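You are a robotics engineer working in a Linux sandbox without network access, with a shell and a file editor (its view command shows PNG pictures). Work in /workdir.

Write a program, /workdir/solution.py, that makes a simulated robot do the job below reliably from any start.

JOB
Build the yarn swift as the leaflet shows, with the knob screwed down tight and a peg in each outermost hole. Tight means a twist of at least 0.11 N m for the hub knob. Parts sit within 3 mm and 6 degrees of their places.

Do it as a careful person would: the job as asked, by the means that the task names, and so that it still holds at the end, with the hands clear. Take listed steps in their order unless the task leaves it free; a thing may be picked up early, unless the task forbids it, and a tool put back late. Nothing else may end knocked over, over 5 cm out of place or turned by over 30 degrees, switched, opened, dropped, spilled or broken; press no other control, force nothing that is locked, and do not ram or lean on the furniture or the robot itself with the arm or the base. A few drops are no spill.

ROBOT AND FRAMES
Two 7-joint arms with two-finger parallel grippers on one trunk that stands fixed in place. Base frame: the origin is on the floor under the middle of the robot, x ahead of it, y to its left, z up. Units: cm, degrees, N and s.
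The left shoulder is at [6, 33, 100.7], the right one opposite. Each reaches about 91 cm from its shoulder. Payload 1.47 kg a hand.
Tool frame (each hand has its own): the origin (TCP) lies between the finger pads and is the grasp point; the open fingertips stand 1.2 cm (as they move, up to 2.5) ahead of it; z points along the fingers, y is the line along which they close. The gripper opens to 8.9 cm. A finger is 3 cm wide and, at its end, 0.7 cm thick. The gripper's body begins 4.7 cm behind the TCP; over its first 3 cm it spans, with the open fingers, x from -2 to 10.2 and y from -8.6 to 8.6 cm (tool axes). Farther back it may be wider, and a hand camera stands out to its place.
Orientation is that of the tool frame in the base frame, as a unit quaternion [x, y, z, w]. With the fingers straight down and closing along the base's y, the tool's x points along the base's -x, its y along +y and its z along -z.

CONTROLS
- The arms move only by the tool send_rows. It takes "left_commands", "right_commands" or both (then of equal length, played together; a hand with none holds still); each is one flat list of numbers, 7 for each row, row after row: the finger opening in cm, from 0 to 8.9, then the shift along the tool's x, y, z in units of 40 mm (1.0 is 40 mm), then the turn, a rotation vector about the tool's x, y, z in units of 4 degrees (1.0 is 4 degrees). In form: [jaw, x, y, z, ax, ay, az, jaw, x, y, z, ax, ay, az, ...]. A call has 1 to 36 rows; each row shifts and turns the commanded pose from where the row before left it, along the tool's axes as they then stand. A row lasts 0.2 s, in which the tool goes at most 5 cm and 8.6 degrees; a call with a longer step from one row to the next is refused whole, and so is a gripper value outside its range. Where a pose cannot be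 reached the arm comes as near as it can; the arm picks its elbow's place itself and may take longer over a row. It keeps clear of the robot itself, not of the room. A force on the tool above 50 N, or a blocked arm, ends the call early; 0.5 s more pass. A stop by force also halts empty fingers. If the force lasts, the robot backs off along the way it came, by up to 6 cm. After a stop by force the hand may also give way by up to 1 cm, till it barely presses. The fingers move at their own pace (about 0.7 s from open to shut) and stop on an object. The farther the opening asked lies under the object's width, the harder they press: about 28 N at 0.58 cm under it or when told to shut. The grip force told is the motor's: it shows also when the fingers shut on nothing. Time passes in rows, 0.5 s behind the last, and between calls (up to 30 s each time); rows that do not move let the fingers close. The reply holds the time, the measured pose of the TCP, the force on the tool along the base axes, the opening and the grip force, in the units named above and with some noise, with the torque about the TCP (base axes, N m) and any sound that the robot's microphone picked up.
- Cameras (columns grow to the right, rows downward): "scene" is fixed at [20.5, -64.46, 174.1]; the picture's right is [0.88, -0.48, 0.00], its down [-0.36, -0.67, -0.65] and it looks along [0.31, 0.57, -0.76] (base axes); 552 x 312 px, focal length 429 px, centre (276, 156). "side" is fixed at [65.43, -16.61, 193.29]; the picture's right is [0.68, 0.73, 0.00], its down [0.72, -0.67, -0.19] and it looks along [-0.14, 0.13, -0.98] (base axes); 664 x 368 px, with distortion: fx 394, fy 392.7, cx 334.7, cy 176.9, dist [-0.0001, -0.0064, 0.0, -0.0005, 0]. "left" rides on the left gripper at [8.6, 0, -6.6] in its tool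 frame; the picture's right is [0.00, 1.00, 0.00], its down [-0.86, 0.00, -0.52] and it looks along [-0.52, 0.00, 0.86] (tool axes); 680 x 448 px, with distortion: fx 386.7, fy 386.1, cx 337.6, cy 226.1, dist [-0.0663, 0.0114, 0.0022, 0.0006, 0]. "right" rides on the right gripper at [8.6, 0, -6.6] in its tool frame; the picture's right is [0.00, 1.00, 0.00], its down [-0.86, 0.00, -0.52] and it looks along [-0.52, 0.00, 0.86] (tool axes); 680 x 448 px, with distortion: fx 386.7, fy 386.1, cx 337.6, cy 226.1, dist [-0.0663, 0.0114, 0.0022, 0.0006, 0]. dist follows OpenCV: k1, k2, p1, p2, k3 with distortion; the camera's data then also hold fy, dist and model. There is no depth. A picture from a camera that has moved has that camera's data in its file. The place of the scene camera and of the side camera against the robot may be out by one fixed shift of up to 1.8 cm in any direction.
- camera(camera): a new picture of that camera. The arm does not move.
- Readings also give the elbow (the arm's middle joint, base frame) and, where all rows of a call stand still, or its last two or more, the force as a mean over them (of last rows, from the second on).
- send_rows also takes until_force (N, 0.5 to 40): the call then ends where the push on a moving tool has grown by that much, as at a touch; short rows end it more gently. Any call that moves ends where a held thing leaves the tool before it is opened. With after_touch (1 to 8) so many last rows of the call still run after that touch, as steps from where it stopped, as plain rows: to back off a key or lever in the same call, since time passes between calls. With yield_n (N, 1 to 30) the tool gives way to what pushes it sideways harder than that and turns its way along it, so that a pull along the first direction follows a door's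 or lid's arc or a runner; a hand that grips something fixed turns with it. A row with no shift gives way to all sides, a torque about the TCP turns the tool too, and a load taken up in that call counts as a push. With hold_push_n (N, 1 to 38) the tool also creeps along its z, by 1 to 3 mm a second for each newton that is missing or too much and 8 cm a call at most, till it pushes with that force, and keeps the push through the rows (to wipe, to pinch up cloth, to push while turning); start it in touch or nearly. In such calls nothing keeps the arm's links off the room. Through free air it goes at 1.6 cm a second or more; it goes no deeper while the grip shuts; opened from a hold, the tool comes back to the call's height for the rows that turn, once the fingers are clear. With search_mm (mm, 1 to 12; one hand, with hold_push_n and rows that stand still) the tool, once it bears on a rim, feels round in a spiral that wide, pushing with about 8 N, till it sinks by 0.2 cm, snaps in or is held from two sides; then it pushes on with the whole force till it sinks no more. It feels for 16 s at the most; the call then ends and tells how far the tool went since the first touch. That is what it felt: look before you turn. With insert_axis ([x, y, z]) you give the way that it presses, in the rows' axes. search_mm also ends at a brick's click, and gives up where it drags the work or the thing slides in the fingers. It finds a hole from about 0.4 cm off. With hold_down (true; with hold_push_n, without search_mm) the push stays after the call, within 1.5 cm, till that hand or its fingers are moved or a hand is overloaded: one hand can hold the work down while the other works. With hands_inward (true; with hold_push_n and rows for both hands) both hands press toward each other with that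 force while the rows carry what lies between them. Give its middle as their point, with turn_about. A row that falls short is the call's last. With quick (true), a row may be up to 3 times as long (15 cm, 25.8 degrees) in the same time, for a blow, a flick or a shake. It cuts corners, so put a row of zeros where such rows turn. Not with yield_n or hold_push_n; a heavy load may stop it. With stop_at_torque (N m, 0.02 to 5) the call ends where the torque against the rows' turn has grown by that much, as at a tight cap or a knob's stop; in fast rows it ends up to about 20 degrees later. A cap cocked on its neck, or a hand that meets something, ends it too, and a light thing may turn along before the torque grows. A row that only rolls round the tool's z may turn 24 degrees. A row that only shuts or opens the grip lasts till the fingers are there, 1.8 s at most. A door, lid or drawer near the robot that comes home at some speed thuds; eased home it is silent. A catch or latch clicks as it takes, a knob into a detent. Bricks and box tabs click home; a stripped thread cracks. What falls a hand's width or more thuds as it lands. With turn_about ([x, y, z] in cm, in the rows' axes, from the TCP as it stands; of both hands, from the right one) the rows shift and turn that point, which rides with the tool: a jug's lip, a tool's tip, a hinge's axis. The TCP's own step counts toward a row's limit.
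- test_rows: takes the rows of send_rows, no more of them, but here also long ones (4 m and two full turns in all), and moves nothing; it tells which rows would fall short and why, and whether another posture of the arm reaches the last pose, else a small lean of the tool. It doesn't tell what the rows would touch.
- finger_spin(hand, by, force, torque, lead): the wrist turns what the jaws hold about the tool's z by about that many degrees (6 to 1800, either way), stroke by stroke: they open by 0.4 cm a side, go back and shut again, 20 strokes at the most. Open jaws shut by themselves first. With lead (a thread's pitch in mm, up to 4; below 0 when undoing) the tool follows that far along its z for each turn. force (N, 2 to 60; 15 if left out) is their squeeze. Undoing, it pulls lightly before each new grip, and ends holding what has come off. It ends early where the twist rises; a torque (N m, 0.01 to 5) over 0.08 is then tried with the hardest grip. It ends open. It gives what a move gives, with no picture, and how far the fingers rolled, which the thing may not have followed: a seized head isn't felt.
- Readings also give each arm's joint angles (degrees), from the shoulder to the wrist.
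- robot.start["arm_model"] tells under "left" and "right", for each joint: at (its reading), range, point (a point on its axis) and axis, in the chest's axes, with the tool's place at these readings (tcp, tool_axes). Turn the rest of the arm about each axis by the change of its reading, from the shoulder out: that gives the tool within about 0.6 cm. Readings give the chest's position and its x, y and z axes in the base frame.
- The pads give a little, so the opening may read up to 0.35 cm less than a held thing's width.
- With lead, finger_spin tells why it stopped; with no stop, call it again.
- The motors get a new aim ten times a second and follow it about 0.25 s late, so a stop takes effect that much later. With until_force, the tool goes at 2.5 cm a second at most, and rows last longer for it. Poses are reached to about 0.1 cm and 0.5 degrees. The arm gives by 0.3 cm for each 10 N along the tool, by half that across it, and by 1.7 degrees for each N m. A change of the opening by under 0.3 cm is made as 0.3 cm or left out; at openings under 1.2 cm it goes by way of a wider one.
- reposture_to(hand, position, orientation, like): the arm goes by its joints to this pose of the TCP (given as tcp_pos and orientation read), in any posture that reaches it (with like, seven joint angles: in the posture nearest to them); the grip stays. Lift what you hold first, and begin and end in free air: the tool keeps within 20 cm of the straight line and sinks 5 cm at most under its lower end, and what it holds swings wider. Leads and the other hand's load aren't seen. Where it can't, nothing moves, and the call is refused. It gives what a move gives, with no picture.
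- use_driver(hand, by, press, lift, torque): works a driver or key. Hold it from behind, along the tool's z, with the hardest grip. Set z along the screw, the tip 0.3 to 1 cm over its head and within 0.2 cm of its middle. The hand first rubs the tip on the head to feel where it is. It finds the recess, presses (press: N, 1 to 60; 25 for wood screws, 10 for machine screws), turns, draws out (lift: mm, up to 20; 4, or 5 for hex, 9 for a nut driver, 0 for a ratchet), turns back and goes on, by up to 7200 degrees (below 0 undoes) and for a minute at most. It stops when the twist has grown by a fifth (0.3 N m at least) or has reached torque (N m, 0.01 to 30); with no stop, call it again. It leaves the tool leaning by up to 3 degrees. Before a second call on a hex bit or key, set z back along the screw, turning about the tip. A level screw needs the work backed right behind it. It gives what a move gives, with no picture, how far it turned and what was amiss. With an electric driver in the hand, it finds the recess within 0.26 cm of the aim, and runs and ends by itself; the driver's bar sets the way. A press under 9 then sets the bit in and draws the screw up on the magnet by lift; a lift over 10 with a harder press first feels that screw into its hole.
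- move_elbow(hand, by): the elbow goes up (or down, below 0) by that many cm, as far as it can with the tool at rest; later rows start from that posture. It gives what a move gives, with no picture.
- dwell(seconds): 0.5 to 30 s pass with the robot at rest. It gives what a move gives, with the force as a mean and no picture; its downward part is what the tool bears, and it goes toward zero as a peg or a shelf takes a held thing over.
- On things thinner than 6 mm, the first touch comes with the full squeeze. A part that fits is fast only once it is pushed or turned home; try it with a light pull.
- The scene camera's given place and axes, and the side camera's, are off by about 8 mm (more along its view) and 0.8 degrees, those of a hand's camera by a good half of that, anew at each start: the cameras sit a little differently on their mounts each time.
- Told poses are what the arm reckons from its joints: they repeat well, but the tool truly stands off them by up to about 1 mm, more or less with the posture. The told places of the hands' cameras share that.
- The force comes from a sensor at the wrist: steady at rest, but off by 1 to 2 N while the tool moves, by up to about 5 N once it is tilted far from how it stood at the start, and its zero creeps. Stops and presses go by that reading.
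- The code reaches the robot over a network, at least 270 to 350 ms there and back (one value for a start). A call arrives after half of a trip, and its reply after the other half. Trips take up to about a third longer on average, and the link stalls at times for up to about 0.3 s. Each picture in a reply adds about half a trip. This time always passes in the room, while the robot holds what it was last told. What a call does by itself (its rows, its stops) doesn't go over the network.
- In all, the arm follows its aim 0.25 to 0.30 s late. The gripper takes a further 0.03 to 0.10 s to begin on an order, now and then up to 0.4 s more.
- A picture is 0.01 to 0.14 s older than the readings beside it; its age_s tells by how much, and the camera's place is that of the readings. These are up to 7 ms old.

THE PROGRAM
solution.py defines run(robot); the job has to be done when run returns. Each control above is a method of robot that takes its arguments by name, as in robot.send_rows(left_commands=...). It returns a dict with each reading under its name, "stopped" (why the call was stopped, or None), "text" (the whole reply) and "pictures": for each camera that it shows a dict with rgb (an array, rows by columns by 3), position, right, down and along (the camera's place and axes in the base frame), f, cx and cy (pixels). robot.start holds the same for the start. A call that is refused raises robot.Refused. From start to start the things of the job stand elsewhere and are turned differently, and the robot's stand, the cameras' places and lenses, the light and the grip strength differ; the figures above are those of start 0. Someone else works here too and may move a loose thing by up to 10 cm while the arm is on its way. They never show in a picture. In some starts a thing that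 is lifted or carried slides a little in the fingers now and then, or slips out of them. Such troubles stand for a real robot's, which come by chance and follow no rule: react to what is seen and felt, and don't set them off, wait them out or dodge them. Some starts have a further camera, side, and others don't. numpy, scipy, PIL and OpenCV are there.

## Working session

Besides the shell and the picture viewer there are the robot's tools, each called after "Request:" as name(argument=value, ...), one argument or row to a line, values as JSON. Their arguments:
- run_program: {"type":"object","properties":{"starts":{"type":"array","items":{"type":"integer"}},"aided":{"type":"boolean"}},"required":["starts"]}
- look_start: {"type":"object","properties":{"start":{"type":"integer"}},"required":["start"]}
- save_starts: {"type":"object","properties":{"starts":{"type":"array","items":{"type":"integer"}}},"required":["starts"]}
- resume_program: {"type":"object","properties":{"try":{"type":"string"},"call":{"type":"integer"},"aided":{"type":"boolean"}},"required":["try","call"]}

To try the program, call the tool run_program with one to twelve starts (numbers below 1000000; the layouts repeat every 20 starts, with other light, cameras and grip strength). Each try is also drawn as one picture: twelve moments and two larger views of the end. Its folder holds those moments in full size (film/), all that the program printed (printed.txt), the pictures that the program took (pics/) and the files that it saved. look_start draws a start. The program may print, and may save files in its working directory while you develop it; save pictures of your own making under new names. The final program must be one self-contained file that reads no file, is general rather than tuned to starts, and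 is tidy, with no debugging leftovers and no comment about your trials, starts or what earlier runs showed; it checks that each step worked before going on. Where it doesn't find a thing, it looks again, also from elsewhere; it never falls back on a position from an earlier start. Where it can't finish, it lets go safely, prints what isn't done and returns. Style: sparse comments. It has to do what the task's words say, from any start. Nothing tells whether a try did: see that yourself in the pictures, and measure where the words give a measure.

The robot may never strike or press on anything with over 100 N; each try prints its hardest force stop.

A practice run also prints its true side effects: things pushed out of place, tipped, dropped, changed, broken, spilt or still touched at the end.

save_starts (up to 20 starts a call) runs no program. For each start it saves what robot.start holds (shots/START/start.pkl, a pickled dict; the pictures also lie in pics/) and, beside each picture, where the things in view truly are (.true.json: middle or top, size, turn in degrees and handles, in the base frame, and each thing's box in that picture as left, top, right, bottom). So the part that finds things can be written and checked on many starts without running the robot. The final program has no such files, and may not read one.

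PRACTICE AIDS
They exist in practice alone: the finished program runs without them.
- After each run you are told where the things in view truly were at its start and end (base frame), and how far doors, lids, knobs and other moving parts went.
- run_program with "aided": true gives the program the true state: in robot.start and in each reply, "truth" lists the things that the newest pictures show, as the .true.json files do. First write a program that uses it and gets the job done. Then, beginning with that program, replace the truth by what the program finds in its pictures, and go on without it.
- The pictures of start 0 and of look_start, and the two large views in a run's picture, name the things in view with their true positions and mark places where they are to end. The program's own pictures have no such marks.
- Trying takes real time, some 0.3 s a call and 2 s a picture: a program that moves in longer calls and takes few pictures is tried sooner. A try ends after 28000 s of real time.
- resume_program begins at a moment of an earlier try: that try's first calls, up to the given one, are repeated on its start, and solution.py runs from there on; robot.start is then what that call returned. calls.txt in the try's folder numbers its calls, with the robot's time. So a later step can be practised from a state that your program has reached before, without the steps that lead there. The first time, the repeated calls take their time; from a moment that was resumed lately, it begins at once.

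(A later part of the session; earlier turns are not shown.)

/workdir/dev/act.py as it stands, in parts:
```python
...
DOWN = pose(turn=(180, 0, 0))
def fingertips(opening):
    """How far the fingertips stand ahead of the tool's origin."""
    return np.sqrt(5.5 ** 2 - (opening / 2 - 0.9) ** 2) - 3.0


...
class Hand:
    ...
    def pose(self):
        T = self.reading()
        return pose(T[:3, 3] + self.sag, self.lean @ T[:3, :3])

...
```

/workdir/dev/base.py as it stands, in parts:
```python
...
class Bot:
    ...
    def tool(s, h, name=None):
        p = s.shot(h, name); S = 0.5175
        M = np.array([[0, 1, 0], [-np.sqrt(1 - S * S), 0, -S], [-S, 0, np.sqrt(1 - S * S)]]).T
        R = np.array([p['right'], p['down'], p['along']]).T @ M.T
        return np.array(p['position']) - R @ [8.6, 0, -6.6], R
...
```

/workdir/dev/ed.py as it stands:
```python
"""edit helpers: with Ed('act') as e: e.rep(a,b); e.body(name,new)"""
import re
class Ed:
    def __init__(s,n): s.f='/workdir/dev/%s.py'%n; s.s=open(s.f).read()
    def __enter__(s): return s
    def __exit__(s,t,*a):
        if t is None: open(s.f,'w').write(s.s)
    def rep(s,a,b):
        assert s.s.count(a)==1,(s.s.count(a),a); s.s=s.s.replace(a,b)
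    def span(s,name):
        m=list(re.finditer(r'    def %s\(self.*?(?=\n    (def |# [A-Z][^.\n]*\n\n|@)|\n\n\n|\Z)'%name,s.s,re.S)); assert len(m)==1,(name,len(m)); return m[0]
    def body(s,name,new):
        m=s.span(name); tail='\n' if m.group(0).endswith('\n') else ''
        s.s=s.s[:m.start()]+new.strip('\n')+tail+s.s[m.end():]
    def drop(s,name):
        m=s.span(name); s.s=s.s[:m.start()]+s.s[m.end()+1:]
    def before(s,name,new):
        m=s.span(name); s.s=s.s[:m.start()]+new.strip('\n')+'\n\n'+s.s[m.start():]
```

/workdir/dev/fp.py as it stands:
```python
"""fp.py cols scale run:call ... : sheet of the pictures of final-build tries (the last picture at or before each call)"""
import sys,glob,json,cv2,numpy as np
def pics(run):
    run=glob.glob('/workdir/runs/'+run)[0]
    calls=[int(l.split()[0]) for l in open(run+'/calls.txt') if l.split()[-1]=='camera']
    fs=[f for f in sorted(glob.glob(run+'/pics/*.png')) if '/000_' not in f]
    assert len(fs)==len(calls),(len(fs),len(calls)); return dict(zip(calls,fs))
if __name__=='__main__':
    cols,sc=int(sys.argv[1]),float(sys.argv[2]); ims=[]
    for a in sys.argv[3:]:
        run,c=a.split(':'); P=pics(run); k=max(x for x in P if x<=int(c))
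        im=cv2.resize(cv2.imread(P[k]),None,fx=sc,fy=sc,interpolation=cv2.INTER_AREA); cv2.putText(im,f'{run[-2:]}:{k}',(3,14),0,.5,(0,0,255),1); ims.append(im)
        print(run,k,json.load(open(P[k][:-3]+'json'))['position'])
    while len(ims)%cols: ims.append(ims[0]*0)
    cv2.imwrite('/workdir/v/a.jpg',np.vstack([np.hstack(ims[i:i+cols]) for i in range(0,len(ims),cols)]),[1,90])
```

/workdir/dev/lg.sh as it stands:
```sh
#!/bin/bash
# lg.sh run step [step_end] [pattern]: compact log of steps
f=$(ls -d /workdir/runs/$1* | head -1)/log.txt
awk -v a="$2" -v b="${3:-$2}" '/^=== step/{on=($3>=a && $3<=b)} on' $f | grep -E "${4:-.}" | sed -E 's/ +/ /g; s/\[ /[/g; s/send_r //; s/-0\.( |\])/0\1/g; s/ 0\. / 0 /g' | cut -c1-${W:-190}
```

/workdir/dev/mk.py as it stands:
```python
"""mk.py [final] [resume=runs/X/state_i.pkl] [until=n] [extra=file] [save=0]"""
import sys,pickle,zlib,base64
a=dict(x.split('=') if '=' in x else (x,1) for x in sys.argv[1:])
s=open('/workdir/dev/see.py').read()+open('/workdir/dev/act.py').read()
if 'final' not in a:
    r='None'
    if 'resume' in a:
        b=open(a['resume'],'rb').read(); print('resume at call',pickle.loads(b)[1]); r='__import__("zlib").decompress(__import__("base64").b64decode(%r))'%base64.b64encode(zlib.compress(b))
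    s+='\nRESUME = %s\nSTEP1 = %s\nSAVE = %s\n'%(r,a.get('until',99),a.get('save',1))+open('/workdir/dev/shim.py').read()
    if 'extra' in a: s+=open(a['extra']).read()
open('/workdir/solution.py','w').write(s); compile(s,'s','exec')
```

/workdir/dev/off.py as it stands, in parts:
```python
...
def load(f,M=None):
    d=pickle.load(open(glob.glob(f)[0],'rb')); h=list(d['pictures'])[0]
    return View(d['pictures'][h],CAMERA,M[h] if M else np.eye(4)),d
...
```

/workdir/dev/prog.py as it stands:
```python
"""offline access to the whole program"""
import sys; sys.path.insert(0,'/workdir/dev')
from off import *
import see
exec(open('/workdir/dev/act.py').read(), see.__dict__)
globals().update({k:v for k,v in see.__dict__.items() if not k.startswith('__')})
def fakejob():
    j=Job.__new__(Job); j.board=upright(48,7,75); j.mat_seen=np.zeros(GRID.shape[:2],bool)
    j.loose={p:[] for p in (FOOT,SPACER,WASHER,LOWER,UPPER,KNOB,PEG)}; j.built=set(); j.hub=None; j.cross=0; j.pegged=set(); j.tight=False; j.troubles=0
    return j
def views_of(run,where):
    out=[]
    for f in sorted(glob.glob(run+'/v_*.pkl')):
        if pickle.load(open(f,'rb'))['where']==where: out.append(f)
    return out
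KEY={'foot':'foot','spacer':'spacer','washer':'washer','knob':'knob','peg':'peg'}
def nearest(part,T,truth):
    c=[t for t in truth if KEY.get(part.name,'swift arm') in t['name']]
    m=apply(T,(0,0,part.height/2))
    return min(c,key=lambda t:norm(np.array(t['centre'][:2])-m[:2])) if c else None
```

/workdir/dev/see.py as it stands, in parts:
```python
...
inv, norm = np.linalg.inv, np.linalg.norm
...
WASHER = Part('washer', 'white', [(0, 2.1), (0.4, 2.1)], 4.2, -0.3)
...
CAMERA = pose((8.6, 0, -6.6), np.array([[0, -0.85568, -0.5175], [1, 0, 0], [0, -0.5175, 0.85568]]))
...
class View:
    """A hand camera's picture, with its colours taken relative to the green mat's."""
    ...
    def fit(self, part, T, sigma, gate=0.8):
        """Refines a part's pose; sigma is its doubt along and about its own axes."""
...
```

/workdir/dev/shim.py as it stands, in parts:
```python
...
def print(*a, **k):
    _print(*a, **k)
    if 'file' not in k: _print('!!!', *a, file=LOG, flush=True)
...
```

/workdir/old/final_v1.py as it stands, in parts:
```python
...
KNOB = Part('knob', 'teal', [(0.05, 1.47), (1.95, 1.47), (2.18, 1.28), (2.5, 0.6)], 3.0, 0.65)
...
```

View /workdir/v/a.jpg

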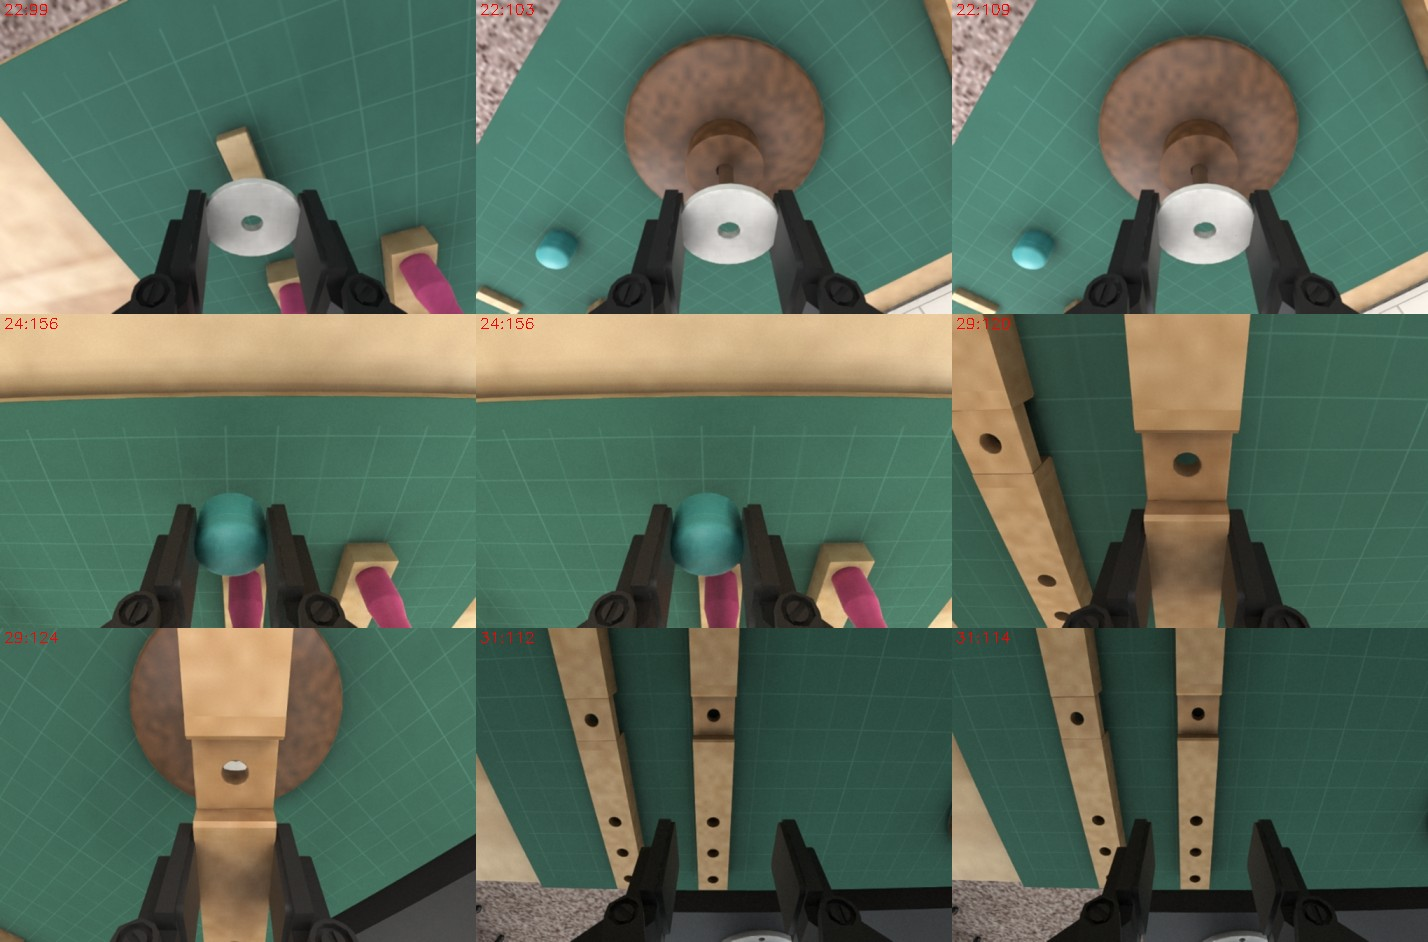

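```bash
cd /workdir; sed -n "119,142p" runs/028_start31/calls.txt | awk '{printf "%s:%s:%s ",$1,$2,substr($4,1,4)}'; echo; python dev/fp.py 3 0.6 028_start31:114 028_start31:127 028_start31:135 028_start31:137 028_start31:139 028_start24:311; cat > /tmp/t36.py <<'E'
import sys; sys.path.insert(0,'/workdir/dev')
from prog import *
from fp import pics
def fv(f):
    p=json.load(open(f[:-3]+'json')); p['rgb']=cv2.imread(f)[:,:,::-1]; return View(p,CAMERA,np.eye(4))
P=pics('028_start22')
for c in (99,101,103,109,113):
    v=fv(P[c]); fits=[v.fit(WASHER,v.tool@pose((x,0,z))@DOWN,(.3,.3,.3,.2,.3,.3),.4) for x in(-.3,0,.3) for z in (1.6,1.9,2.2)]
    b=max(fits,key=lambda f:f.score); print(c,(inv(v.tool)@b.pose)[:3,3],int(b.score),'tips',round(fingertips(3.9),2))
E
python /tmp/t36.py
```

```text
119:269.4:repo 120:274.1:send 121:274.6:came 122:276.3:send 123:276.6:came 124:281.7:send 125:283.9:send 126:284.2:came 127:286.9:send 128:287.2:came 129:290.5:send 130:295.5:send 131:295.9:came 132:298.2:send 133:298.6:came 134:309.2:send 135:311.9:send 136:312.3:came 137:314.0:send 138:314.3:came 139:316.2:send 140:319.5:send 141:321.0:send 142:322.9:send 
028_start31 114 [46.51, 39.56, 93.73]
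028_start31 126 [50.27, 51.16, 121.05]
028_start31 133 [50.28, -4.97, 121.04]
028_start31 136 [41.67, 41.68, 93.59]
028_start31 138 [41.74, 41.62, 93.79]
028_start24 311 [49.01, -24.0, 121.02]
99 [0.32 0.67 2.16] 215 tips 2.4
101 [0.37 0.66 1.69] 230 tips 2.4
103 [0.36 0.66 1.7 ] 228 tips 2.4
109 [0.37 0.66 1.69] 229 tips 2.4
113 [0.38 0.66 1.68] 225 tips 2.4
```

View /workdir/v/a.jpg

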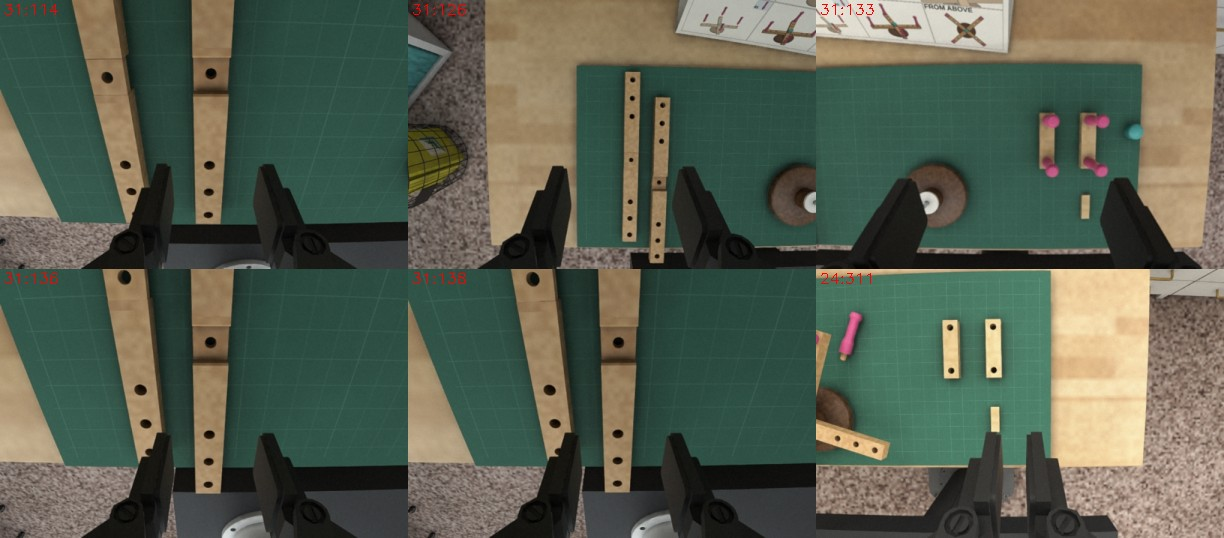

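```bash
cd /workdir
python - <<'E'
import sys; sys.path.insert(0,'dev')
from ed import Ed
with Ed('act') as e:
    e.rep("if fit.score < 60 or part.holes and not fit.holes:","if fit.score < 60 or part.holes and not fit.holes and fit is not firm:")
    e.rep("way_in, slack = (0.6, 0.3) if part is KNOB else (depth, 0.6)","way_in, slack = {KNOB: (0.6, 0.3), WASHER: (depth, 1.3)}.get(part, (depth, 0.6))")
E
python dev/mk.py
```

```text
(no output)
```

Request:
run_program(
  starts=[24,32,33,34,35,36,37,38,39],
  aided=true,
)

```text
start 24: the program ran to its end; ended at 859 s after 321 calls; force stops 0; side effects: none; picture: runs/029_start24/film.png
truly, at the start (base frame, cm): swift foot middle [45.0, 20.5, 79.5], turned -20.0 degrees; hub spacer middle [66.6, 5.5, 76.4], turned -97.0 degrees; slip washer middle [41.6, -20.0, 76.3], turned 90.0 degrees; swift arm middle [51.1, 38.1, 76.2], turned -180.0 degrees; swift arm middle [51.1, 46.1, 76.2], turned -180.0 degrees; skein peg middle [51.0, -11.9, 80.1], turned 90.0 degrees; skein peg middle [59.0, -11.8, 80.1], turned 90.0 degrees; skein peg middle [51.1, -19.9, 80.1], turned 90.0 degrees; skein peg middle [59.1, -19.8, 80.1], turned 90.0 degrees; hub knob middle [65.2, -11.1, 76.5], turned 142.0 degrees; swift project board middle [50.8, 13.1, 75.4], turned -90.0 degrees
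truly, at the end (base frame, cm): swift foot middle [42.8, 9.5, 79.5], turned -38.0 degrees; hub spacer middle [42.8, 9.4, 79.0], turned -40.0 degrees; slip washer middle [42.8, 9.5, 80.3], turned 51.0 degrees; swift arm middle [42.7, 9.4, 81.4], turned -25.0 degrees; swift arm middle [42.7, 9.4, 81.4], turned 67.0 degrees; skein peg middle [28.6, 15.9, 85.5], turned -47.0 degrees; skein peg middle [48.8, 23.7, 85.5], turned -170.0 degrees; skein peg middle [36.6, -4.8, 85.5], turned 29.0 degrees; skein peg middle [56.8, 2.9, 85.5], turned 116.0 degrees; hub knob middle [42.8, 9.5, 83.7], turned 177.0 degrees
Trying to put on the arm with the notch down: the arm with the notch down slipped out of the fingers
The yarn swift is built.
calls 321 clock 859 real 1394

start 32: the program ran to its end; ended at 908 s after 355 calls; force stops 0; side effects: none; picture: runs/029_start32/film.png
truly, at the start (base frame, cm): swift foot middle [55.1, 7.3, 79.5], turned 105.0 degrees; hub spacer middle [42.0, -8.8, 76.4], turned 45.0 degrees; slip washer middle [46.8, -37.8, 76.3], turned 90.0 degrees; swift arm middle [57.2, 20.2, 76.2], turned 180.0 degrees; swift arm middle [57.2, 28.2, 76.2], turned 180.0 degrees; skein peg middle [56.4, -29.8, 80.1], turned 90.0 degrees; skein peg middle [64.4, -29.9, 80.1], turned 90.0 degrees; skein peg middle [56.3, -37.8, 80.1], turned 90.0 degrees; skein peg middle [64.3, -37.9, 80.1], turned 90.0 degrees; hub knob middle [38.4, -31.3, 76.5], turned 63.0 degrees; swift project board middle [56.5, -4.8, 75.4], turned -90.0 degrees
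truly, at the end (base frame, cm): swift foot middle [47.7, 2.6, 79.5], turned 84.0 degrees; hub spacer middle [47.7, 2.6, 79.0], turned 46.0 degrees; slip washer middle [47.7, 2.6, 80.3], turned -143.0 degrees; swift arm middle [47.7, 2.6, 81.4], turned -98.0 degrees; swift arm middle [47.7, 2.6, 81.4], turned 171.0 degrees; skein peg middle [49.8, 18.0, 85.5], turned -127.0 degrees; skein peg middle [63.1, 0.2, 85.5], turned 105.0 degrees; skein peg middle [32.4, 5.0, 85.5], turned -155.0 degrees; skein peg middle [45.7, -12.8, 85.5], turned 43.0 degrees; hub knob middle [47.7, 2.6, 83.7], turned 99.0 degrees
Trying to put on the spacer: the fingers did not close on the spacer
Trying to put on the spacer: the spacer slid in the fingers
The yarn swift is built.
calls 355 clock 908 real 1552

start 33: the program ran to its end; ended at 715 s after 273 calls; force stops 0; side effects: none; picture: runs/029_start33/film.png
truly, at the start (base frame, cm): swift foot middle [43.9, -3.1, 79.5], turned 61.0 degrees; hub spacer middle [65.4, -18.1, 76.4], turned 25.0 degrees; slip washer middle [42.0, -32.8, 76.3], turned 90.0 degrees; swift arm middle [49.3, 18.7, 76.2], turned 173.0 degrees; swift arm middle [51.6, 33.2, 76.2], turned -180.0 degrees; skein peg middle [51.5, -24.8, 80.1], turned 90.0 degrees; skein peg middle [59.5, -24.7, 80.1], turned 90.0 degrees; skein peg middle [51.5, -32.8, 80.1], turned 90.0 degrees; skein peg middle [59.5, -32.7, 80.1], turned 90.0 degrees; hub knob middle [36.4, 9.0, 76.5], turned 163.0 degrees; swift project board middle [51.3, 0.2, 75.4], turned -90.0 degrees
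truly, at the end (base frame, cm): swift foot middle [43.7, -3.5, 79.5], turned 50.0 degrees; hub spacer middle [43.7, -3.4, 79.0], turned 36.0 degrees; slip washer middle [43.7, -3.5, 80.3], turned 49.0 degrees; swift arm middle [43.8, -3.5, 81.4], turned 100.0 degrees; swift arm middle [43.8, -3.5, 81.4], turned 11.0 degrees; skein peg middle [46.4, -18.8, 85.5], turned 59.0 degrees; skein peg middle [59.0, -0.6, 85.5], turned -19.0 degrees; skein peg middle [28.6, -6.5, 85.5], turned -12.0 degrees; skein peg middle [41.2, 11.8, 85.5], turned 75.0 degrees; hub knob middle [43.7, -3.5, 83.7], turned 146.0 degrees
The yarn swift is built.
calls 273 clock 715 real 1276

start 34: the program ran to its end; ended at 774 s after 300 calls; force stops 0; side effects: none; picture: runs/029_start34/film.png
truly, at the start (base frame, cm): swift foot middle [51.5, 24.6, 79.5], turned -139.0 degrees; hub spacer middle [30.7, 26.5, 76.4], turned 122.0 degrees; slip washer middle [32.1, -16.3, 76.3], turned 90.0 degrees; swift arm middle [42.1, 41.7, 76.2], turned 180.0 degrees; swift arm middle [42.1, 49.7, 76.2], turned 180.0 degrees; skein peg middle [41.6, -8.3, 80.1], turned 90.0 degrees; skein peg middle [49.6, -8.3, 80.1], turned 90.0 degrees; skein peg middle [41.6, -16.3, 80.1], turned 90.0 degrees; skein peg middle [49.6, -16.3, 80.1], turned 90.0 degrees; hub knob middle [32.0, 6.5, 76.5], turned 27.0 degrees; swift project board middle [41.6, 16.7, 75.4], turned -90.0 degrees
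truly, at the end (base frame, cm): swift foot middle [41.8, 12.2, 79.5], turned -154.0 degrees; hub spacer middle [41.9, 12.2, 79.0], turned 97.0 degrees; slip washer middle [41.8, 12.2, 80.3], turned 144.0 degrees; swift arm middle [41.9, 12.2, 81.4], turned 136.0 degrees; swift arm middle [41.9, 12.2, 81.4], turned 47.0 degrees; skein peg middle [31.3, 0.9, 85.5], turned -13.0 degrees; skein peg middle [52.4, 23.5, 85.5], turned 116.0 degrees; skein peg middle [53.1, 1.4, 85.5], turned -5.0 degrees; skein peg middle [30.8, 23.0, 85.5], turned 120.0 degrees; hub knob middle [41.8, 12.2, 83.7], turned 7.0 degrees
Trying to stand the foot: the foot is not where it was
The yarn swift is built.
calls 300 clock 774 real 1317

start 35: the program ran to its end; ended at 729 s after 285 calls; force stops 0; side effects: none; picture: runs/029_start35/film.png
truly, at the start (base frame, cm): swift foot middle [55.0, 6.5, 79.5], turned 114.0 degrees; hub spacer middle [63.5, -11.9, 76.4], turned -178.0 degrees; slip washer middle [47.0, -27.0, 76.3], turned 90.0 degrees; swift arm middle [53.4, 29.7, 76.2], turned 171.0 degrees; swift arm middle [57.0, 39.0, 76.2], turned 180.0 degrees; skein peg middle [56.5, -19.0, 80.1], turned 90.0 degrees; skein peg middle [64.5, -19.0, 80.1], turned 90.0 degrees; skein peg middle [56.5, -27.0, 80.1], turned 90.0 degrees; skein peg middle [64.5, -27.0, 80.1], turned 90.0 degrees; hub knob middle [52.2, -9.8, 76.5], turned 117.0 degrees; swift project board middle [56.5, 6.0, 75.4], turned -90.0 degrees
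truly, at the end (base frame, cm): swift foot middle [47.9, 3.3, 79.5], turned 108.0 degrees; hub spacer middle [47.9, 3.3, 79.0], turned -159.0 degrees; slip washer middle [47.9, 3.3, 80.3], turned 66.0 degrees; swift arm middle [48.0, 3.3, 81.4], turned -102.0 degrees; swift arm middle [48.0, 3.3, 81.4], turned 167.0 degrees; skein peg middle [51.2, 18.5, 85.5], turned -135.0 degrees; skein peg middle [63.1, -0.2, 85.5], turned 122.0 degrees; skein peg middle [32.9, 6.9, 85.5], turned -163.0 degrees; skein peg middle [44.7, -11.8, 85.5], turned 28.0 degrees; hub knob middle [47.9, 3.3, 83.7], turned 141.0 degrees
The yarn swift is built.
calls 285 clock 728 real 1225

start 36: the program ran to its end; ended at 1710 s after 690 calls; force stops 0; side effects: none; picture: runs/029_start36/film.png
truly, at the start (base frame, cm): swift foot middle [52.2, 14.3, 79.5], turned -133.0 degrees; hub spacer middle [39.9, -30.8, 76.4], turned -120.0 degrees; slip washer middle [41.3, -21.6, 76.3], turned 89.0 degrees; swift arm middle [52.0, 36.3, 76.2], turned 179.0 degrees; swift arm middle [52.1, 44.3, 76.2], turned 179.0 degrees; skein peg middle [50.9, -13.7, 80.1], turned 89.0 degrees; skein peg middle [58.9, -13.8, 80.1], turned 89.0 degrees; skein peg middle [50.8, -21.7, 80.1], turned 89.0 degrees; skein peg middle [58.8, -21.8, 80.1], turned 89.0 degrees; hub knob middle [60.8, -8.1, 76.5], turned -117.0 degrees; swift project board middle [51.2, 11.3, 75.4], turned -91.0 degrees
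truly, at the end (base frame, cm): swift foot middle [40.9, -0.3, 79.5], turned -141.0 degrees; hub spacer middle [40.9, -0.4, 79.0], turned -89.0 degrees; slip washer middle [41.0, -0.2, 80.3], turned 47.0 degrees; swift arm middle [41.0, -0.3, 81.4], turned 7.0 degrees; swift arm middle [41.0, -0.3, 81.4], turned -85.0 degrees; skein peg middle [25.6, -2.3, 85.5], turned -49.0 degrees; skein peg middle [42.5, -15.8, 85.5], turned -114.0 degrees; skein peg middle [56.4, 1.6, 85.5], turned 36.0 degrees; skein peg middle [100.5, -51.9, 74.2], turned -154.0 degrees; hub knob middle [40.9, -0.3, 83.7], turned -97.0 degrees
Trying to put on the arm with the notch up: the arm with the notch up slipped out of the fingers
Trying to put on the arm with the notch up: the arm with the notch up is not seen in the fingers
Trying to put on the arm with the notch up: the arm with the notch up slipped out of the fingers
Trying to put in peg 4: the right hand fell short of its pose (out of reach)
Trying to put in peg 4: the peg has not been found
Trying to put in peg 4: the peg has not been found
Trying to put in peg 4: the peg has not been found
Trying to put in peg 4: the peg has not been found
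Trying to put in peg 4: the peg has not been found
Trying to put in peg 4: the peg has not been found
Not done: put in peg 4
calls 690 clock 1710 real 2505

start 37: the program ran to its end; ended at 729 s after 279 calls; force stops 0; side effects: none; picture: runs/029_start37/film.png
truly, at the start (base frame, cm): swift foot middle [49.0, -7.0, 79.5], turned 159.0 degrees; hub spacer middle [56.0, -42.0, 76.4], turned 65.0 degrees; slip washer middle [37.2, -33.3, 76.3], turned 90.0 degrees; swift arm middle [45.5, 22.6, 76.2], turned 167.0 degrees; swift arm middle [47.0, 32.7, 76.2], turned -180.0 degrees; skein peg middle [46.7, -25.3, 80.1], turned 90.0 degrees; skein peg middle [54.7, -25.3, 80.1], turned 90.0 degrees; skein peg middle [46.7, -33.3, 80.1], turned 90.0 degrees; skein peg middle [54.7, -33.3, 80.1], turned 90.0 degrees; hub knob middle [62.5, -12.3, 76.5], turned 63.0 degrees; swift project board middle [46.6, -0.3, 75.4], turned -90.0 degrees; yarn swift leaflet middle [79.0, -4.1, 87.3], turned -90.0 degrees
truly, at the end (base frame, cm): swift foot middle [47.4, -2.1, 79.5], turned 161.0 degrees; hub spacer middle [47.3, -2.2, 79.0], turned 107.0 degrees; slip washer middle [47.4, -2.1, 80.3], turned -162.0 degrees; swift arm middle [47.3, -2.1, 81.4], turned 57.0 degrees; swift arm middle [47.3, -2.1, 81.4], turned 146.0 degrees; skein peg middle [55.6, 10.9, 85.5], turned 58.0 degrees; skein peg middle [38.9, -15.2, 85.5], turned 62.0 degrees; skein peg middle [34.4, 6.5, 85.5], turned 162.0 degrees; skein peg middle [60.1, -10.8, 85.5], turned 126.0 degrees; hub knob middle [47.4, -2.1, 83.7], turned 4.0 degrees
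The yarn swift is built.
calls 279 clock 729 real 1239

start 38: the program ran to its end; ended at 973 s after 336 calls; force stops 0; side effects: none; picture: runs/029_start38/film.png
truly, at the start (base frame, cm): swift foot middle [58.4, 10.8, 79.5], turned -180.0 degrees; hub spacer middle [40.1, -9.8, 76.4], turned 103.0 degrees; slip washer middle [35.9, -19.2, 76.3], turned 90.0 degrees; swift arm middle [44.5, 28.9, 76.2], turned -161.0 degrees; swift arm middle [46.4, 46.7, 76.2], turned 180.0 degrees; skein peg middle [45.5, -11.3, 80.1], turned 90.0 degrees; skein peg middle [53.5, -11.4, 80.1], turned 90.0 degrees; skein peg middle [45.4, -19.3, 80.1], turned 90.0 degrees; skein peg middle [53.4, -19.4, 80.1], turned 90.0 degrees; hub knob middle [62.4, 0.7, 76.5], turned 10.0 degrees; swift project board middle [45.7, 13.7, 75.4], turned -90.0 degrees
truly, at the end (base frame, cm): swift foot middle [39.0, 9.2, 79.5], turned 167.0 degrees; hub spacer middle [39.0, 9.2, 79.0], turned 87.0 degrees; slip washer middle [38.9, 9.1, 80.3], turned 24.0 degrees; swift arm middle [39.0, 9.2, 81.4], turned 116.0 degrees; swift arm middle [39.0, 9.1, 81.4], turned 27.0 degrees; skein peg middle [45.8, -4.8, 85.5], turned 66.0 degrees; skein peg middle [25.2, 2.1, 85.5], turned -14.0 degrees; skein peg middle [52.9, 16.2, 85.5], turned 103.0 degrees; skein peg middle [32.3, 23.1, 85.5], turned 115.0 degrees; hub knob middle [39.0, 9.2, 83.7], turned 12.0 degrees
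Trying to put on the arm with the notch up: the fingers did not close on the arm with the notch up
Trying to put in peg 4: the right hand fell short of its pose (out of reach)
The yarn swift is built.
calls 336 clock 972 real 1635

start 39: the program ran to its end; ended at 762 s after 290 calls; force stops 0; side effects: none; picture: runs/029_start39/film.png
truly, at the start (base frame, cm): swift foot middle [48.7, 11.3, 79.5], turned -34.0 degrees; hub spacer middle [59.7, -32.5, 76.4], turned 4.0 degrees; slip washer middle [41.8, -25.7, 76.3], turned 91.0 degrees; swift arm middle [52.5, 28.3, 76.2], turned -16.0 degrees; swift arm middle [50.8, 40.4, 76.2], turned -179.0 degrees; skein peg middle [51.2, -17.6, 80.1], turned 91.0 degrees; skein peg middle [59.2, -17.5, 80.1], turned 91.0 degrees; skein peg middle [51.3, -25.6, 80.1], turned 91.0 degrees; skein peg middle [59.3, -25.5, 80.1], turned 91.0 degrees; hub knob middle [34.2, -9.8, 76.5], turned -161.0 degrees; swift project board middle [50.8, 7.4, 75.4], turned -89.0 degrees
truly, at the end (base frame, cm): swift foot middle [43.7, 5.4, 79.5], turned -60.0 degrees; hub spacer middle [43.7, 5.4, 79.0], turned 33.0 degrees; slip washer middle [43.6, 5.4, 80.3], turned 44.0 degrees; swift arm middle [43.7, 5.4, 81.4], turned -155.0 degrees; swift arm middle [43.7, 5.4, 81.4], turned 114.0 degrees; skein peg middle [29.7, -1.1, 85.5], turned -3.0 degrees; skein peg middle [57.8, 11.9, 85.5], turned 41.0 degrees; skein peg middle [50.1, -8.7, 85.5], turned 69.0 degrees; skein peg middle [37.4, 19.5, 85.5], turned 79.0 degrees; hub knob middle [43.7, 5.4, 83.7], turned 156.0 degrees
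The yarn swift is built.
calls 290 clock 762 real 1387
```

```bash
cd /workdir; for s in 36 38; do W=175 dev/lg.sh 029_start$s 9 9 | grep -v 'see_hub\|refit\|in_hand' | grep -B12 -A9 -m1 'fell short'; echo ======; done
```

```text
 #394 1029s l n=15 [38.17, 66.15, 107.26] F [-1.0, -0.1, -0.4] open 8.9 j [-42, -3, -4, 103, 0, 80, -26] 
 #395 1032s r n=13 [58.95, -21.81, 90.45] F [0.4, 0.1, -0.7] open 3.87 j [130, -59, -92, 102, -60, 82, 9] 
#396 look r in hover [58.93 -21.68 90.45] hd 39.9 tilt 0.3
 #397 1034s r n=2 [58.8, -21.78, 90.34] F [0.3, 0.0, -0.4] open 3.87 j [130, -59, -92, 102, -60, 82, 9] 
#398 look r in hover [58.8 -21.7 90.35] hd 40.0 tilt 0.0
 #399 1036s r n=2 [58.82, -21.85, 88.75] F [0.6, 0.2, -0.2] open 3.87 j [130, -60, -93, 103, -61, 81, 9] 
 #400 1040s r n=12 [58.82, -21.83, 85.29] F [0.9, 0.2, -0.3] open 3.87 j [130, -62, -96, 105, -64, 77, 10] 
 #401 1041s r n=1 [58.8, -21.8, 85.28] F [1.0, 0.3, -0.4] open 2.08 j [130, -62, -96, 105, -64, 77, 10] 
 #402 1043s r n=5 [58.84, -21.77, 88.28] F [0.3, -0.4, -0.8] open 2.08 j [130, -61, -93, 103, -62, 81, 10] 
#403 look r in pick [58.78 -21.68 88.26] hd 40.0 tilt 0.0
 HELD peg [0.06 0.09 5.06] tilt 0
 #404 1048s r n=18 [40.93, 11.82, 94.23] F [0.3, 0.3, -1.2] open 2.05 j [175, -58, -92, 92, -57, 87, 77] 
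!!! Trying to put in peg 4: the right hand fell short of its pose (out of reach)
 #405 1052s r n=17 [58.71, -22.02, 87.93] F [0.6, 0.2, -0.6] open 2.05 j [130, -71, -87, 103, -70, 89, 13] 
 #406 1055s r n=19 [58.74, -21.98, 86.7] F [0.9, -0.2, 0.0] open 2.05 j [129, -71, -88, 103, -71, 88, 13] STOP stopped in row 11 (right hand): FORCE; the co
 #407 1073s r n=6 [58.69, -21.95, 86.42] F [0.2, 0.6, 4.1] open 2.05 j [129, -69, -90, 104, -70, 85, 12] 
 #408 1074s r n=1 [58.68, -21.95, 86.41] F [0.7, 0.1, -0.3] open 3.87 j [129, -69, -90, 104, -70, 85, 12] 
 #409 1076s r n=5 [58.67, -21.89, 92.24] F [0.7, 0.0, -0.1] open 3.87 j [129, -65, -85, 100, -64, 90, 11] 
 #410 1078s r n=6 [58.78, -21.82, 110.26] F [0.6, 0.1, -0.3] open 3.87 j [139, -52, -79, 74, -54, 109, 4] 
 #411 1083s repost r n=0 [38.0, -65.98, 107.3] F [1.0, 0.0, -0.3] open 3.87 j [-42, -4, -3, 104, 0, 80, -26] 
 #412 1088s l n=15 [40.54, 3.64, 111.26] F [-0.2, 0.4, -0.4] open 8.9 j [0, -22, 23, 121, 38, 68, -72] 
#413 look l in overview [40.49 3.58 111.22] hd -84.3 tilt 31.0
======
 overview hub [38.7 9.22 75.31] hd 0.0 tilt 0.0 cross -64.3 {0, 1, 3}
 #283 864s r n=12 [53.27, -19.28, 90.12] F [0.4, 0.0, -0.4] open 3.87 j [127, -29, -103, 116, -33, 61, 50] 
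#284 look r in hover [53.17 -19.36 90.12] hd -9.9 tilt 0.0
 #285 866s r n=2 [53.45, -19.2, 90.35] F [0.3, -0.1, -0.6] open 3.87 j [127, -29, -103, 116, -33, 62, 50] 
#286 look r in hover [53.32 -19.27 90.35] hd -9.9 tilt 0.0
 #287 868s r n=2 [53.44, -19.27, 88.78] F [0.4, -0.2, -0.6] open 3.87 j [129, -30, -105, 116, -34, 60, 51] 
 #288 872s r n=12 [53.46, -19.25, 85.37] F [0.4, 0.0, -0.4] open 3.87 j [132, -33, -110, 118, -38, 56, 53] 
 #289 873s r n=1 [53.45, -19.27, 85.35] F [0.3, 0.0, -0.3] open 2.08 j [132, -33, -110, 118, -38, 56, 53] 
 #290 875s r n=5 [53.44, -19.25, 88.29] F [0.2, 0.0, -0.7] open 2.08 j [130, -31, -106, 117, -35, 59, 51] 
#291 look r in pick [53.37 -19.32 88.27] hd -10.1 tilt 0.0
 HELD peg [0.04 -0.03 5.17] tilt 0
 #292 880s r n=27 [37.87, 11.51, 101.51] F [0.2, 0.1, -0.7] open 2.08 j [175, -44, -93, 89, -44, 88, 67] 
!!! Trying to put in peg 4: the right hand fell short of its pose (out of reach)
 #293 886s r n=21 [53.5, -19.23, 88.07] F [0.3, 0.0, -0.5] open 2.08 j [126, -54, -92, 114, -58, 75, 65] 
 #294 889s r n=19 [53.56, -19.23, 86.72] F [0.2, 0.1, -0.5] open 2.08 j [126, -55, -93, 115, -59, 74, 65] STOP stopped in row 12 (right hand): FORCE; the co
 #295 893s r n=6 [53.57, -19.32, 85.36] F [0.4, -0.1, 0.1] open 2.08 j [126, -55, -95, 115, -60, 72, 65] STOP stopped in row 6 (right hand): it sank and bears again, or is hel
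 #296 894s r n=1 [53.58, -19.3, 85.36] F [0.3, 0.1, -0.3] open 3.9 j [127, -55, -95, 115, -60, 72, 65] 
 #297 896s r n=5 [53.55, -19.29, 91.37] F [0.4, 0.2, -0.5] open 3.9 j [124, -52, -89, 112, -53, 78, 63] 
 #298 898s r n=6 [53.56, -19.32, 110.39] F [0.3, 0.2, -0.4] open 3.9 j [129, -42, -78, 87, -42, 101, 55] 
 #299 903s repost r n=0 [38.01, -66.02, 107.31] F [0.5, 0.0, -0.2] open 3.9 j [-41, -4, -4, 104, 0, 80, -26] 
 #300 906s l n=13 [36.74, 12.75, 111.31] F [1.6, 1.5, 0.7] open 8.9 j [22, -41, 0, 138, 23, 61, -49] 
#301 look l in overview [36.9 12.71 111.31] hd -64.2 tilt 31.0
======
```

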